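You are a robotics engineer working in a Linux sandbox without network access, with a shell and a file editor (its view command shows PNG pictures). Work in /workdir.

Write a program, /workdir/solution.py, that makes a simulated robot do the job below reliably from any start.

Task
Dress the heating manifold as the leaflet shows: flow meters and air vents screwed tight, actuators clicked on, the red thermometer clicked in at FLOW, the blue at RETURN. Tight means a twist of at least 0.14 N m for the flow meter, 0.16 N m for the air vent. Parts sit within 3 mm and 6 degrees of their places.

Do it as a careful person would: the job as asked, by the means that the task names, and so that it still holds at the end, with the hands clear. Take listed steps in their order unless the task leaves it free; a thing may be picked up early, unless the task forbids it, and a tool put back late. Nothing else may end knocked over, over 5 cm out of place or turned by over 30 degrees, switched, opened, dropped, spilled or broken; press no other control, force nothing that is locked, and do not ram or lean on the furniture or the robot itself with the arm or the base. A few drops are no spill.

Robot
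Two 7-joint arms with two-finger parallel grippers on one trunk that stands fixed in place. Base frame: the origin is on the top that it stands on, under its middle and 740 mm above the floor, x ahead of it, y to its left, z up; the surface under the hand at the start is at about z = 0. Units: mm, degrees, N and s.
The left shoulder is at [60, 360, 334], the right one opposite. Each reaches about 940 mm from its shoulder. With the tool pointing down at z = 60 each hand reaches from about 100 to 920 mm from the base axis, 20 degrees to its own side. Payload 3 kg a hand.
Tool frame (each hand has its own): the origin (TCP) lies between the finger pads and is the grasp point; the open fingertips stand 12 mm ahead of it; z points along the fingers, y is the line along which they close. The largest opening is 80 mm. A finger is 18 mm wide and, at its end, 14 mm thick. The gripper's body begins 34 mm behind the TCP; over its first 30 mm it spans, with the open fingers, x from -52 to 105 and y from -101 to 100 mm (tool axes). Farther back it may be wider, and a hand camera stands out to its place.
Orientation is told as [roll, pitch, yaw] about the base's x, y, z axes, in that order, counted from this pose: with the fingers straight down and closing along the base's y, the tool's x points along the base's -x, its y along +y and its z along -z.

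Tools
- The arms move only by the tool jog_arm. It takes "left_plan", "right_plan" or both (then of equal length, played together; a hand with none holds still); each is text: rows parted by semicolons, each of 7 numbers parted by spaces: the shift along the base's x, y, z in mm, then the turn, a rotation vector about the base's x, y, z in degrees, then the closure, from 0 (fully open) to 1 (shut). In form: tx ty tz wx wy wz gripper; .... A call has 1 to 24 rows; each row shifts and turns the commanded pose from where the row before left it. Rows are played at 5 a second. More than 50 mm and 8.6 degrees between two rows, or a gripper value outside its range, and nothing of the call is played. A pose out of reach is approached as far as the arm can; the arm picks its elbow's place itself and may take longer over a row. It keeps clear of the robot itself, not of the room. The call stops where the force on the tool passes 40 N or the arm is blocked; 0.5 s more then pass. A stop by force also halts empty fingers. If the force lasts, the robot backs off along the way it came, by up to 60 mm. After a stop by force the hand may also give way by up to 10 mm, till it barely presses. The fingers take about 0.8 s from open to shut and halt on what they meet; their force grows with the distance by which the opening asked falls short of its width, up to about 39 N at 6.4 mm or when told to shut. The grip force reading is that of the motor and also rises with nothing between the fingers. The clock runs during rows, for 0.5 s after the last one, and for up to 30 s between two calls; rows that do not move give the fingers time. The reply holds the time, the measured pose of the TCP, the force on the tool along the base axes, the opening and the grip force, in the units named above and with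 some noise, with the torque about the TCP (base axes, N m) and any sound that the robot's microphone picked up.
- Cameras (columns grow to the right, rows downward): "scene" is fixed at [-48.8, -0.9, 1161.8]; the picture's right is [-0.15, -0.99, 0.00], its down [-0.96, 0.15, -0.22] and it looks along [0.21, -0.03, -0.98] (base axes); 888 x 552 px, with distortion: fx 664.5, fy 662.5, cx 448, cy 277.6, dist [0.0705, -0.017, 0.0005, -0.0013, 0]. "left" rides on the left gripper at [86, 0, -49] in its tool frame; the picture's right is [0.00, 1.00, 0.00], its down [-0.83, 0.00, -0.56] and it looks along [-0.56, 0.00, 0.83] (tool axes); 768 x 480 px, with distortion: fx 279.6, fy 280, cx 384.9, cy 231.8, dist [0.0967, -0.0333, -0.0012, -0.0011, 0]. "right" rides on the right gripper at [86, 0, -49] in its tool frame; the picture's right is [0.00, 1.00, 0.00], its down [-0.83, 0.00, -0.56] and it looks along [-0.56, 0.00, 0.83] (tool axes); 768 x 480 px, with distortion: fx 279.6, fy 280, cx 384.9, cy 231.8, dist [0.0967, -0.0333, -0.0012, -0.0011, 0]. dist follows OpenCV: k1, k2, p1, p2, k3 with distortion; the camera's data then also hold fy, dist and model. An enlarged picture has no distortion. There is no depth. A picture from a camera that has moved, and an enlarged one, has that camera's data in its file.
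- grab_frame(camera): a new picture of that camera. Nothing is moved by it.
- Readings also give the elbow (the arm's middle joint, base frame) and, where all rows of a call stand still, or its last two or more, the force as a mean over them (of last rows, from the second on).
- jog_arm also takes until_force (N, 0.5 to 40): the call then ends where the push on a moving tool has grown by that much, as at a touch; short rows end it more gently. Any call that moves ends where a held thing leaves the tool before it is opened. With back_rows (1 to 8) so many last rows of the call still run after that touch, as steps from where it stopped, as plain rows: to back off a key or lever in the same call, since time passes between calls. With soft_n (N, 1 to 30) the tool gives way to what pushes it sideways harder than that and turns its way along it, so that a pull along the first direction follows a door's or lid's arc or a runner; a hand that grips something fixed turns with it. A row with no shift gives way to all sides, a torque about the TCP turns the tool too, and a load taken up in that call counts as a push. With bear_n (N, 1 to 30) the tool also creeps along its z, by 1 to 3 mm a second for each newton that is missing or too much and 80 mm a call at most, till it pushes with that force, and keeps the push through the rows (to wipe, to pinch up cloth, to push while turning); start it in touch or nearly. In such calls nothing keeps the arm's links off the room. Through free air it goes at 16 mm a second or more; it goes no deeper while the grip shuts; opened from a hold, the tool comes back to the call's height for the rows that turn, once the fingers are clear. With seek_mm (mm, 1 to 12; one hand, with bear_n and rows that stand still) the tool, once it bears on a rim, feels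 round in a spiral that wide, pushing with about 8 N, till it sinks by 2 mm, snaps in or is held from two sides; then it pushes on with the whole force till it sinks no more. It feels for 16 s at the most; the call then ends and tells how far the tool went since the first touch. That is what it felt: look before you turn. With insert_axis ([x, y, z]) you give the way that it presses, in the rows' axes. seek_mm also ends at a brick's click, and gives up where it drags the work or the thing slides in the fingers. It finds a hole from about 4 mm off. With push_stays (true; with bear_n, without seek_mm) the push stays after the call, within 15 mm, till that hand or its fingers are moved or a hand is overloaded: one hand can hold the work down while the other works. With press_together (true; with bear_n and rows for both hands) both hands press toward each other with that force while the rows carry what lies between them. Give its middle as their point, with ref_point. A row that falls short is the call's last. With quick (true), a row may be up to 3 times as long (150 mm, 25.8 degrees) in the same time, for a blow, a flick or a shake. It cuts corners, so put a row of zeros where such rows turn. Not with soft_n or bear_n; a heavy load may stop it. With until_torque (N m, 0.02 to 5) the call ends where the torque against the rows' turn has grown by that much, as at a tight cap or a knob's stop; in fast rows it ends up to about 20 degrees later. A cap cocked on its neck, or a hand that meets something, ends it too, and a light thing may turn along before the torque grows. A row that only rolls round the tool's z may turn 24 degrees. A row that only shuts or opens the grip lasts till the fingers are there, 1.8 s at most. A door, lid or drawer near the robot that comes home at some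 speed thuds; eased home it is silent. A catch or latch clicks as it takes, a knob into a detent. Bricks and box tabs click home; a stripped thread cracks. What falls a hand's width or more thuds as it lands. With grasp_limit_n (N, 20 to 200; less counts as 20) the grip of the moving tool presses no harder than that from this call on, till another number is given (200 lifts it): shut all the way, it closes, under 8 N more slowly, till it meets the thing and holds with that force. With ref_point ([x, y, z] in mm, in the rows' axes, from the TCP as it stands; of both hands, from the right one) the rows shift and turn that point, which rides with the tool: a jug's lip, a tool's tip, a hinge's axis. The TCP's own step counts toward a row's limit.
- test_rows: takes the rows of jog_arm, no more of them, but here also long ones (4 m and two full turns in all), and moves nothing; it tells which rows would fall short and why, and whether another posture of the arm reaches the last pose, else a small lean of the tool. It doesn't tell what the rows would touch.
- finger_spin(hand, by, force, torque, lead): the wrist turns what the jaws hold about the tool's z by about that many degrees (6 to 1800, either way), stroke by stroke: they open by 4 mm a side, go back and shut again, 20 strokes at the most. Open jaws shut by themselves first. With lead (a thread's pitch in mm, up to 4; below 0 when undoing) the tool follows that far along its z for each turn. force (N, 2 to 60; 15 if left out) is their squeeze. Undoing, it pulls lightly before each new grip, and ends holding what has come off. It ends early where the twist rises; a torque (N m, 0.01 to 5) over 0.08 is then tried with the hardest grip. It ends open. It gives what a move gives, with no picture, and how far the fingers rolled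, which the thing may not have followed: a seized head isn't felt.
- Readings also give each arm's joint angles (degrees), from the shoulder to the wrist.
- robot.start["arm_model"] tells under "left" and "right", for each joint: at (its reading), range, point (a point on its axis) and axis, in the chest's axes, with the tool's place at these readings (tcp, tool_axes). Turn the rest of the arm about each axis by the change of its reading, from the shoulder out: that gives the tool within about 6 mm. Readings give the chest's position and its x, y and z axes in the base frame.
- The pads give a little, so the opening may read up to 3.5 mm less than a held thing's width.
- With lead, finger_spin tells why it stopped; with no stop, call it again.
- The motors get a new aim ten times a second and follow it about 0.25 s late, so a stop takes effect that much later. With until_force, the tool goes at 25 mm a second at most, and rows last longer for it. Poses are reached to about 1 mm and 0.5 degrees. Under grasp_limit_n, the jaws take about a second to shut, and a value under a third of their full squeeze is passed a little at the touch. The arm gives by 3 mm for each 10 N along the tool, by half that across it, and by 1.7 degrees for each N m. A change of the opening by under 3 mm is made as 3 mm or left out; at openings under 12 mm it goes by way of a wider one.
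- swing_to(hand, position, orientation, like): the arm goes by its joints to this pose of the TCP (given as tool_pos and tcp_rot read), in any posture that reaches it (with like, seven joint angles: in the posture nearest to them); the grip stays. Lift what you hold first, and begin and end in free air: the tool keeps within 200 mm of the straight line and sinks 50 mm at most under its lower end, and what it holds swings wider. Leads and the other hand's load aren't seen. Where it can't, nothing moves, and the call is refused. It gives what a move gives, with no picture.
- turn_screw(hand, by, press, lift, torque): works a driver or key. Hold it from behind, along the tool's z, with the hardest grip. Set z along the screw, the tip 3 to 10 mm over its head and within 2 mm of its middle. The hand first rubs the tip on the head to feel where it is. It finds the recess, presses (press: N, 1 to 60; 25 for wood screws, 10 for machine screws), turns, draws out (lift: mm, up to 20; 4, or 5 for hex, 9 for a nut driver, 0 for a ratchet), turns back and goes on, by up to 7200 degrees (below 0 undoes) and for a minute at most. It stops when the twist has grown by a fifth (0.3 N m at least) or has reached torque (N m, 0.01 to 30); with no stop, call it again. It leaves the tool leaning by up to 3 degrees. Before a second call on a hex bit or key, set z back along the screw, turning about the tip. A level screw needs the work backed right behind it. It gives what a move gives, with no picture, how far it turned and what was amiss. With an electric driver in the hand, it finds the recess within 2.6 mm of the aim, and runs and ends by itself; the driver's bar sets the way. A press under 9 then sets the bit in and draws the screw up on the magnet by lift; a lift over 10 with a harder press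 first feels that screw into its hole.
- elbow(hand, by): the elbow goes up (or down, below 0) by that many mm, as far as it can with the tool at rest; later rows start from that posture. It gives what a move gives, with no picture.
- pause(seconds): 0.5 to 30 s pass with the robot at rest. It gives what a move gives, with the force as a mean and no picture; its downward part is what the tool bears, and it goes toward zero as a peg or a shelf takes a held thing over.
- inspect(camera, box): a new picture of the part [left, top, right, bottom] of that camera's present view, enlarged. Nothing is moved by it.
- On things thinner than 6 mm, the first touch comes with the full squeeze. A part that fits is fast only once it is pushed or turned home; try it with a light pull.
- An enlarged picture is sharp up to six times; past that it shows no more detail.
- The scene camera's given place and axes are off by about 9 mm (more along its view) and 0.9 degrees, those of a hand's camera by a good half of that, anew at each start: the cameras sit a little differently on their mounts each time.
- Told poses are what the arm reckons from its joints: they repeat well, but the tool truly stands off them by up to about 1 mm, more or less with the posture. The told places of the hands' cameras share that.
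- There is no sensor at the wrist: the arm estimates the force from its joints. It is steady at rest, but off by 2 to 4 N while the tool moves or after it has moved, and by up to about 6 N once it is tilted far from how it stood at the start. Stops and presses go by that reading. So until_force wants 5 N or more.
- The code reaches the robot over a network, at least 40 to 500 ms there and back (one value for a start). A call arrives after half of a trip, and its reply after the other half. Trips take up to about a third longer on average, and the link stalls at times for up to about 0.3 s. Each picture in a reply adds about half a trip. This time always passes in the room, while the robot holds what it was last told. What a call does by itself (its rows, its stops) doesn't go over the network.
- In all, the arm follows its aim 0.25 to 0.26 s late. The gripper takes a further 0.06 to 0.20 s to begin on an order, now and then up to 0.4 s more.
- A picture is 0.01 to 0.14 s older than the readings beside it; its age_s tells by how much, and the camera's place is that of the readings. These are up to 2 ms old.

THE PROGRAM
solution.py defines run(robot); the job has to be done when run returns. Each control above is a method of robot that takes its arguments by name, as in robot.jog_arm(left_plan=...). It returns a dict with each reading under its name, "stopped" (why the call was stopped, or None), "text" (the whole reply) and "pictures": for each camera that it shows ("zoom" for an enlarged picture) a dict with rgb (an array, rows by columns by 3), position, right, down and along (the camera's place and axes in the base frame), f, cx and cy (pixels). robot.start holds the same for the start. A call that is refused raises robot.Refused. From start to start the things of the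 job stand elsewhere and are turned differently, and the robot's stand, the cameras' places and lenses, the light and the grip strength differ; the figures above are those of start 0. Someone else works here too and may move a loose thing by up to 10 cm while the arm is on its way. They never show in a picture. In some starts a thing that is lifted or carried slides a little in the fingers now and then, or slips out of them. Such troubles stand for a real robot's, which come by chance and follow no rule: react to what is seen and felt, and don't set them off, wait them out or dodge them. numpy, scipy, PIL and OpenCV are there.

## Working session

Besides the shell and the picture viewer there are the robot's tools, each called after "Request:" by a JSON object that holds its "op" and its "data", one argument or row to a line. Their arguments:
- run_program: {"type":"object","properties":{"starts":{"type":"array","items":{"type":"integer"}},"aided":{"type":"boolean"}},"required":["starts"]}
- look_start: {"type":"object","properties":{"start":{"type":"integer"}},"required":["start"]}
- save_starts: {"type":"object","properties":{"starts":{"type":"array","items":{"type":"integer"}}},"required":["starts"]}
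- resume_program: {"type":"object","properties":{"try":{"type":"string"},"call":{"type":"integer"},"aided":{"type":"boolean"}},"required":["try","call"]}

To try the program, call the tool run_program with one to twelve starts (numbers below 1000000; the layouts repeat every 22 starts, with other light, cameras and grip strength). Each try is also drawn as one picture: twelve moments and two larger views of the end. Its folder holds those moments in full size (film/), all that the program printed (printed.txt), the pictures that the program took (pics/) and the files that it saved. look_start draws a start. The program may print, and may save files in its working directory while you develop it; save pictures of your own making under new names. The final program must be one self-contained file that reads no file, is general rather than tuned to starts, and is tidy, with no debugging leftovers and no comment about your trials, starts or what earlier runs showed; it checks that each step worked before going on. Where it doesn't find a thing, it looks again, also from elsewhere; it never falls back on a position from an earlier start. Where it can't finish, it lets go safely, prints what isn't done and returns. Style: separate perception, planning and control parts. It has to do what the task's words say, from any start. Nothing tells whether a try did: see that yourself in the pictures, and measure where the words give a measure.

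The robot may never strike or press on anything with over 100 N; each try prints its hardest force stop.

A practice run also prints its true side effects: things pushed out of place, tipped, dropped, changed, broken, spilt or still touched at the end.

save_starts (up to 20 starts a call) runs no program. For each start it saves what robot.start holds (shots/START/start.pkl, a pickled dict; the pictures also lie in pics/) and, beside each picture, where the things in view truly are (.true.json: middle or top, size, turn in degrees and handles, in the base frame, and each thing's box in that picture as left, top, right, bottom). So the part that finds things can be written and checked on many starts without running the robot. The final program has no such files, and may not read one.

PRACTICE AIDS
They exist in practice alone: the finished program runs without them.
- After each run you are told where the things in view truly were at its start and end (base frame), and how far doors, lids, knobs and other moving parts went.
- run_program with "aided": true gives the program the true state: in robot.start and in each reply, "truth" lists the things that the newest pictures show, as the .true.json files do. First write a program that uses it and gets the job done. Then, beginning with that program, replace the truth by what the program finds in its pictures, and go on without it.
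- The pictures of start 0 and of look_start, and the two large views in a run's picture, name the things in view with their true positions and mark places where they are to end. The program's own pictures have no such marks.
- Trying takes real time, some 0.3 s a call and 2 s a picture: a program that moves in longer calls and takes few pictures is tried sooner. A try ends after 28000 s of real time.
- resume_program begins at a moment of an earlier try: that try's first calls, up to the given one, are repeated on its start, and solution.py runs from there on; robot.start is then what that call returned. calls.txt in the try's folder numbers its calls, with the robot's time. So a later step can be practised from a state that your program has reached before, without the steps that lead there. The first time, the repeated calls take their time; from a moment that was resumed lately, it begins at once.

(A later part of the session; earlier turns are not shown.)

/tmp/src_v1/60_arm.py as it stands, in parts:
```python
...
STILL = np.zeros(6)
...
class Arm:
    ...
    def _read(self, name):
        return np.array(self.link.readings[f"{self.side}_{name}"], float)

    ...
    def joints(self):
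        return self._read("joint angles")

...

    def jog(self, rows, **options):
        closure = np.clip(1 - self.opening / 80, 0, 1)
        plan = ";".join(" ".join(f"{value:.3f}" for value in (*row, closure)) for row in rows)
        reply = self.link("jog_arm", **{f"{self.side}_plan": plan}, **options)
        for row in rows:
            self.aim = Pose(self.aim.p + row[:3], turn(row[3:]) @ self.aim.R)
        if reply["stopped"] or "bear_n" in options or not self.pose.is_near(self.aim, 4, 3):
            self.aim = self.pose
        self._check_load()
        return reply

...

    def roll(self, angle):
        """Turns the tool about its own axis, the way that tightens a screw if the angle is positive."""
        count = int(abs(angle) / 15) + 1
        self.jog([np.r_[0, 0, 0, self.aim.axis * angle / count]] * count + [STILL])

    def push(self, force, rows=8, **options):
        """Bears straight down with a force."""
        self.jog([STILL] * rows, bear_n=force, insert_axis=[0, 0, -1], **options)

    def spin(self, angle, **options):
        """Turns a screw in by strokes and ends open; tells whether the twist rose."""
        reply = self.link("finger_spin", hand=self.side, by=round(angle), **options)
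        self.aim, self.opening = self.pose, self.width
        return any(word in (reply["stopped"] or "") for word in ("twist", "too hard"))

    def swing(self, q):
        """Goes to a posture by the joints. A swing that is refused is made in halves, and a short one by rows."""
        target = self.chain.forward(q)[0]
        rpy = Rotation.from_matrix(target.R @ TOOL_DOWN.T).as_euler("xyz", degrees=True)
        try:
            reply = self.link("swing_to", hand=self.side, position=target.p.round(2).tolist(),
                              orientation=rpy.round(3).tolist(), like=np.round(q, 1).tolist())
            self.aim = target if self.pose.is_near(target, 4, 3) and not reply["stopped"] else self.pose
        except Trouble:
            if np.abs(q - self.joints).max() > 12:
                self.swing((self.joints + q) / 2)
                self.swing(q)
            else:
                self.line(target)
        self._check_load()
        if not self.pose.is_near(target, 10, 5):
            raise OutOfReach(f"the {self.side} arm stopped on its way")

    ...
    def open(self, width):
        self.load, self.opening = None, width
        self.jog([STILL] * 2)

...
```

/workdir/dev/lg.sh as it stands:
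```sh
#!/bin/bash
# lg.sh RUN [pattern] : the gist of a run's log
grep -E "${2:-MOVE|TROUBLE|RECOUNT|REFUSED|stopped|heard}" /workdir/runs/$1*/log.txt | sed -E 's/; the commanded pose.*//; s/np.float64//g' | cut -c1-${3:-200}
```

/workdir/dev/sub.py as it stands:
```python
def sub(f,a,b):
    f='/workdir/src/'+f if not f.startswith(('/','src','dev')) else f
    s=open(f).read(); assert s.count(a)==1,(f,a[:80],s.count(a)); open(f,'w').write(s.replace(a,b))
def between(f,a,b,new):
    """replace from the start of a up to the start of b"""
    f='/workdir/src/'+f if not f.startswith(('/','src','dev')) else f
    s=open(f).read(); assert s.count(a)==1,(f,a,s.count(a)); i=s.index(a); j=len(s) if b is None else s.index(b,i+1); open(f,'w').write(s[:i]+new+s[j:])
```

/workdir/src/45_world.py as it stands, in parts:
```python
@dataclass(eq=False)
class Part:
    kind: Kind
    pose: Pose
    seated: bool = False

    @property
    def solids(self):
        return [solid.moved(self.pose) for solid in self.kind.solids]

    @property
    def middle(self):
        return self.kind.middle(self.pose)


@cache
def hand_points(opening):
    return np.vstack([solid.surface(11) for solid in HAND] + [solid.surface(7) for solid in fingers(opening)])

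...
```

```bash
cd /workdir; cat dev/t_mech.py; tail -30 runs/032_start23/solution.py; ls runs/026_start22 | head -30; cat runs/026_start22/*.txt | grep -v "^\[" | grep -i -E "twist|tight|N m" | head
```

```text
def bear(h,seatpose,n,rows=8,**k):
    h.arm.jog([STILL]*rows,bear_n=n,**k); log('     foot',(h.arm.pose*h.arm.load.held).p-seatpose.p)
def run(robot):
    c,seats=resumed(robot)
    if c is None: c=Crew(robot); c.survey(); seats=leaflet_steps(c.world.manifold)
    save_state(c,seats); w=c.world
    for i in (15,19,10,5):
        seat=seats[i]
        while not seat.part:
            save_state(c,seats); mv=Planner(w,seat).next_move(w.loose(seat.kind)); log('MOVE',seat.name,mv.side,mv.grip,bool(mv.seat),mv.part.middle)
            h=Handling(c,mv); a=h.arm; h.take()
            if not mv.seat: h.put_down(); continue
            S=h._aim(); a.settle(h._tool_for(S).shifted((seat.mouth+3)*UP))
            if seat.kind is VENT:
                bear(h,S,8,12)
                for k in range(6): c.link('finger_spin',hand=a.side,by=240,force=15,lead=1.5); log('     foot',(a.pose*a.load.held).p-S.p)
            else:
                for n in (5,8,12,16,20,25,30): bear(h,S,n,12 if n==5 else 6)
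                for k in range(8): a.jog([[0,0,1.5,0,0,0]]+[STILL]*3,until_force=20); log('     foot',(a.pose*a.load.held).p-S.p)
                h._see_load(); bear(h,S,25,12)
            h._let_go(S,True); seat.part=h.part
            locate_fitted(h._close_up(seat.kind,S,[p for p in w.parts if p.pose.is_near(S,8,180)]),seat.kind,S)
        if i==15: seats[19]=Seat('act',ACTUATOR,seat.pose,RING,seat.base)
wrap('locate_fitted',lambda a,r:f'{a[1].name} d={r[0].p-a[2].p} ang={angle_between(r[0].axis,UP):.1f} s={r[1]:.2f}')
KN={k.name:k for k in KINDS}
def save_state(c,seats=()):
    w=c.world; P=lambda p:(p.p,p.R)
    pickle.dump(dict(manifold=P(w.manifold.pose),leaflet=P(w.leaflet),parts=[(p.kind.name,*P(p.pose)) for p in w.parts],seated=[p.seated for p in w.parts],
      seats=[w.parts.index(s.part) if s.part in w.parts else None for s in seats],
      cams={h:(a.camera.error.p,a.camera.error.R,a.camera.table,*P(a.manifold.pose)) for h,a in c.arms.items()}),open('world.pkl' if not os.path.exists('world.pkl') else f'state{NC[0]:04d}.pkl','wb'))
def resumed(robot):
    """a crew in the state named in dev/resume.json"""
    if 'arm_model' in robot.start and robot.start['time']==0: return None,None
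    R=json.load(open('/workdir/dev/resume.json')); s0=pickle.load(open(f"/workdir/shots/{R['start']%22}/start.pkl",'rb')); D=pickle.load(open('/workdir/runs/'+R['state'],'rb'))
    for k in ('arm_model','chest position','chest axes'): robot.start.setdefault(k,s0[k])
    robot.start['pictures']=s0['pictures'] if 'left' not in robot.start.get('pictures',{}) else robot.start['pictures']; NC[0]=R['call']
    c=Crew(robot); w=c.world; w.manifold=Manifold(Pose(*D['manifold'])); w.leaflet=Pose(*D['leaflet']); w.surveyed=True
    w.parts=[Part(KN[n],Pose(p,Q),s) for (n,p,Q),s in zip(D['parts'],D.get('seated',[False]*30))]
    for h,a in c.arms.items():
        e=D['cams'][h]; a.camera.error=Pose(*e[:2]); a.camera.table=e[2]; a.manifold=Manifold(Pose(*e[3:]))
    seats=leaflet_steps(w.manifold)
    for s,i in zip(seats,D.get('seats',[])): s.part=None if i is None else w.parts[i]
    return c,seats
def truth_near(name,p):
    L=[t for t in STATE.get('truth',[]) if name in t['name']]
    return min(L,key=lambda t:np.linalg.norm(np.array(t['centre'][:2])-p[:2])) if L else None
def run(robot):
    c,seats=resumed(robot); a=c.arms['left']; a.opening=42.5
    a.line(a.aim.shifted(-4.5*UP)); a.roll(-100)
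    for i in range(16):
        a.grip(25); q0=a.joints[6]; r=a.jog([np.r_[0,0,0,a.aim.axis*15]]*6+[STILL],until_torque=0.2); q=a.joints[6]; tq=np.array(a.link.readings['left_torque'])[2]; F=np.array(a.link.readings['left_wrist_force'])
        a.open(42); a.roll(q-q0); a.link('grab_frame',camera='left'); t=truth_near('vent',a.pose.p)
        print(i,round(q0-q),tq,F,str(r['stopped'])[:70],t and (t['centre'][2],t['yaw'],t['tilt']),a.link.heard)
calls.txt
film
film.png
log.txt
o0055_resting.jpg
o0063_held.jpg
o0068_resting.jpg
o0076_resting.jpg
o0089_held.jpg
o0094_resting.jpg
o0102_resting.jpg
o0113_held.jpg
o0118_resting.jpg
o0125_resting.jpg
o0133_held.jpg
o0134_guide.jpg
o0148_fitted.jpg
o0157_resting.jpg
o0167_held.jpg
o0172_resting.jpg
o0179_resting.jpg
o0188_held.jpg
o0189_guide.jpg
o0203_fitted.jpg
o0211_resting.jpg
o0218_held.jpg
o0223_resting.jpg
o0228_resting.jpg
o0237_held.jpg
o0242_resting.jpg
```

```bash
cd /workdir; for k in fitted resting; do echo $k; grep -h "locate_$k" runs/026_start2*/log.txt | sed -E 's/.*locate_[a-z]+ ([a-z ]+) d=.* s=([0-9.]+)/\1 \2/' | sort | awk '{n=$1" "$2; a[n]=a[n]" "$NF} END{for(k in a) print k, a[k]}'; done; grep -h locate_held runs/026_start2*/log.txt | sed -E 's/.* s=//' | sort | tr '\n' ' '; echo; grep -h locate_fitted runs/026_start2*/log.txt | cut -c1-100 | awk 'NR%3==0'; dev/lg.sh 026_start22 "TROUBLE the|RECOUNT" 260; dev/lg.sh 026_start25 "TROUBLE the|RECOUNT" 260; tail -12 runs/030_start23/solution.py
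```

```text
fitted
actuator 0.74  0.74
actuator 0.65  0.65
red thermometer  0.91 0.97
actuator 0.67  0.67
actuator 0.77  0.77
actuator 0.78  0.78
blue thermometer  0.86 0.87
adapter ring  0.70 0.70 0.70 0.70 0.71 0.72 0.72 0.75
actuator 0.70  0.70
locking collar  0.64 0.66 0.66 0.66 0.66 0.67 0.67 0.68
flow meter  0.84 0.84 0.85 0.86 0.86 0.87 0.87 0.87 0.88 0.88 0.89 0.91
air vent  0.83 0.83 0.84 0.84 0.85
actuator 0.72  0.72
actuator 0.73  0.73
resting
actuator 0.92  0.92
actuator 0.83  0.83 0.83
actuator 0.74  0.74
actuator 0.84  0.84 0.84
actuator 0.75  0.75
red thermometer  0.97 0.99
actuator 0.85  0.85
actuator 0.76  0.76
actuator 0.86  0.86
actuator 0.77  0.77
actuator 0.87  0.87 0.87 0.87
actuator 0.78  0.78
actuator 0.88  0.88
actuator 0.79  0.79 0.79 0.79
actuator 0.89  0.89
blue thermometer  0.70 0.95
adapter ring  0.58 0.67 0.67 0.68 0.68 0.69 0.74 0.74 0.76 0.81 0.83 0.84 0.84 0.85 0.89 0.89
actuator 0.70  0.70
locking collar  0.83 0.91 0.94 0.94 0.94 0.94 0.94 0.95 0.95 0.95 0.99
flow meter  0.77 0.77 0.77 0.78 0.80 0.81 0.82 0.82 0.82 0.83 0.83 0.83 0.83 0.83 0.83 0.84 0.84 0.84 0.85 0.85 0.85 0.85 0.86 0.86 0.87 0.88 0.88 0.88 0.88 0.88 0.88 0.89 0.89 0.90 0.90 0.90 0.93 0.94 0.94
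air vent  0.81 0.82 0.83 0.85 0.85 0.85 0.86 0.86 0.87 0.87 0.88 0.89 0.89 0.90 0.91 0.92 0.92 1.00 1.00 1.00
actuator 0.80  0.80
actuator 0.71  0.71
actuator 0.90  0.90
actuator 0.81  0.81
actuator 0.72  0.72
actuator 0.82  0.82
0.60 0.60 0.61 0.61 0.62 0.64 0.64 0.65 0.66 0.66 0.68 0.68 0.68 0.70 0.71 0.71 0.71 0.73 0.73 0.74 0.74 0.76 0.77 0.80 0.80 0.80 0.80 0.80 0.80 0.80 0.80 0.81 0.81 0.81 0.81 0.82 0.82 0.82 0.83 0.83 0.83 0.84 0.84 0.84 0.84 0.85 0.85 0.85 0.85 0.85 0.85 0.85 0.86 0.86 0.86 0.86 0.86 0.86 0.87 0.87 0.87 0.87 0.88 0.88 0.89 0.89 0.90 0.90 0.90 0.90 0.92 0.93 0.93 0.93 0.94 0.95 0.97 0.97 
[273]   locate_fitted flow meter d=[ 0.2 -0.4  0.4] ang=0.3 s=0.86
[476]   locate_fitted air vent d=[ 0.7 -0.1 -0.4] ang=1.0 s=0.84
[553]   locate_fitted locking collar d=[-0.1 -0.  -0.4] ang=0.3 s=0.66
[636]   locate_fitted blue thermometer d=[-0.   0.   0.3] ang=0.2 s=0.87
[719]   locate_fitted adapter ring d=[0.3 0.  0.2] ang=0.3 s=0.72
[862]   locate_fitted actuator d=[-0.5 -0.2 -1. ] ang=0.6 s=0.74
[80]   locate_fitted flow meter d=[-0.2 -0.4  0.5] ang=0.3 s=0.86
[288]   locate_fitted flow meter d=[-0.6 -0.2 -0.8] ang=0.4 s=0.87
[211]   locate_fitted flow meter d=[ 0.2 -0.2  0.2] ang=0.3 s=0.89
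[375]   locate_fitted air vent d=[ 0.5  0.2 -0.5] ang=0.8 s=0.83
[449]   locate_fitted locking collar d=[-0.2  0.3 -0.3] ang=0.4 s=0.67
[506]   locate_fitted red thermometer d=[ 0.   0.1 -0.1] ang=0.2 s=0.91
[565]   locate_fitted adapter ring d=[ 0.1  0.5 -0.4] ang=0.2 s=0.70
[672]   locate_fitted actuator d=[ 0.4 -0.1 -1. ] ang=0.3 s=0.65
[820]   locate_fitted actuator d=[ 0.2  0.9 -1. ] ang=1.2 s=0.67
[50] RECOUNT gone [] new 20 missing []
[303] TROUBLE the flow meter slipped out of the fingers
[312] RECOUNT gone [] new [('flow meter', [394.0, 146.0, 11.0])] missing []
[525] TROUBLE the locking collar slipped out of the fingers
[533] RECOUNT gone [] new [('locking collar', [226.0, -33.0, 8.0])] missing []
[802] TROUBLE the actuator slipped out of the fingers
[810] RECOUNT gone [] new [('actuator', [359.0, -486.0, 20.0])] missing []
[921] TROUBLE the fingers did not close on the actuator
[930] RECOUNT gone [] new [('actuator', [353.0, -494.0, 20.0])] missing []
[937] TROUBLE the fingers did not close on the actuator
[946] RECOUNT gone [] new [('actuator', [337.0, -512.0, 20.0])] missing []
[953] TROUBLE the fingers did not close on the actuator
[961] RECOUNT gone [] new [('actuator', [314.0, -548.0, 20.0])] missing []
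[968] TROUBLE the fingers did not close on the actuator
[977] RECOUNT gone [] new [('actuator', [296.0, -575.0, 20.0])] missing []
[51] RECOUNT gone [] new 20 missing []
[274] TROUBLE the right arm stopped on its way
    return min(L,key=lambda t:np.linalg.norm(np.array(t['centre'][:2])-p[:2])) if L else None
def run(robot):
    c,seats=resumed(robot); a=c.arms['left']; a.opening=42.5
    print(a.pose.p,a.joints,'x axis',a.pose.R[:,0])
    for sg in (1,-1):
        r=robot.test_rows(left_plan=';'.join(f'0 0 0 0 0 {-sg*8} 0.47' for _ in range(24))); print(sg,r['text'][:420].replace('\n',' | '))
    c.note_postures(); own=Obstacles(STAND+c.world.arm_solids('right')); P=a.pose
    print([(k,round(own.gap(P.turned(turn(P.axis*k),P.p)(hand_points(42))))) for k in range(-90,271,30)])
    for i in range(9):
        try: r=robot.finger_spin(hand='left',by=30,force=15,lead=1.5); s=[l for l in r['text'].split('\n') if l.startswith(('fingers','strokes','stopped'))]; a.link.readings=r
        except robot.Refused as e: s=e
        a.aim=a.pose; a.open(42); print(round(a.joints[6]),round(own.gap(a.pose(hand_points(42)))),s); a.roll(25)
```

```bash
cd /workdir; cat > /tmp/e1.py <<'EOF'
import sys; sys.path.insert(0,'dev'); from sub import *
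f='src/60_arm.py'
between(f,'    def jog(self, rows, **options):','        for row in rows:\n            self.aim','''    @property
    def twist(self):
        """The torque with which the tool turns a screw in."""
        return float(-self._read("torque") @ self.aim.axis)

    def _plan(self, rows):
        closure = np.clip(1 - self.opening / 80, 0, 1)
        return {f"{self.side}_plan": ";".join(" ".join(f"{value:.3f}" for value in (*row, closure)) for row in rows)}

    def jog(self, rows, **options):
        reply = self.link("jog_arm", **self._plan(rows), **options)
''')
between(f,'    def roll(self, angle):','    def push(','''    def roll(self, angle):
        """Turns the tool about its own axis, the way that tightens a screw if the angle is positive."""
        count = int(abs(angle) / 15) + 1
        self.jog([np.r_[0, 0, 0, self.aim.axis * angle / count]] * count + [STILL])

    def make_room_to_roll(self, wanted):
        """Rolls toward the middle of the wrist's free arc; returns how far it can then roll either way."""
        room = []
        for way, to_limit in ((-1, self.chain.high[6] - self.joints[6]), (1, self.joints[6] - self.chain.low[6])):
            text = self.link("test_rows", **self._plan([np.r_[0, 0, 0, self.aim.axis * way * 8]] * 24))["text"]
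            short = re.search(r"fall short: row (\\d+)", text)
            room.append(min(to_limit, 8 * (int(short[1]) - 1.5) if short else 192))
        half = min(wanted, sum(room) / 2)
        self.roll(np.clip(0, half - room[0], room[1] - half))
        return half

''')
between(f,'    def spin(self','    def swing(','''    def spin(self, angle, **options):
        """Turns a screw by strokes, as far as the wrist has room."""
        self.link("finger_spin", hand=self.side, by=round(angle), **options)
        self.aim, self.opening = self.pose, self.width

''')
f='src/45_world.py'
sub(f,'''class Part:
    kind: Kind
    pose: Pose
    seated: bool = False
''','''class Part:
    """A part lies loose, is perched on its seat without being home, or is seated."""

    kind: Kind
    pose: Pose
    seated: bool = False
    perched: bool = False
''') if 'class Part' in open(f).read() else print('Part elsewhere')
EOF
python3 /tmp/e1.py; cat dev/sub.py; grep -n "class Part" src/*.py
```

```text
def sub(f,a,b):
    f='/workdir/src/'+f if not f.startswith(('/','src','dev')) else f
    s=open(f).read(); assert s.count(a)==1,(f,a[:80],s.count(a)); open(f,'w').write(s.replace(a,b))
def between(f,a,b,new):
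    """replace from the start of a up to the start of b"""
    f='/workdir/src/'+f if not f.startswith(('/','src','dev')) else f
    s=open(f).read(); assert s.count(a)==1,(f,a,s.count(a)); i=s.index(a); j=len(s) if b is None else s.index(b,i+1); open(f,'w').write(s[:i]+new+s[j:])
src/45_world.py:2:class Part:
```

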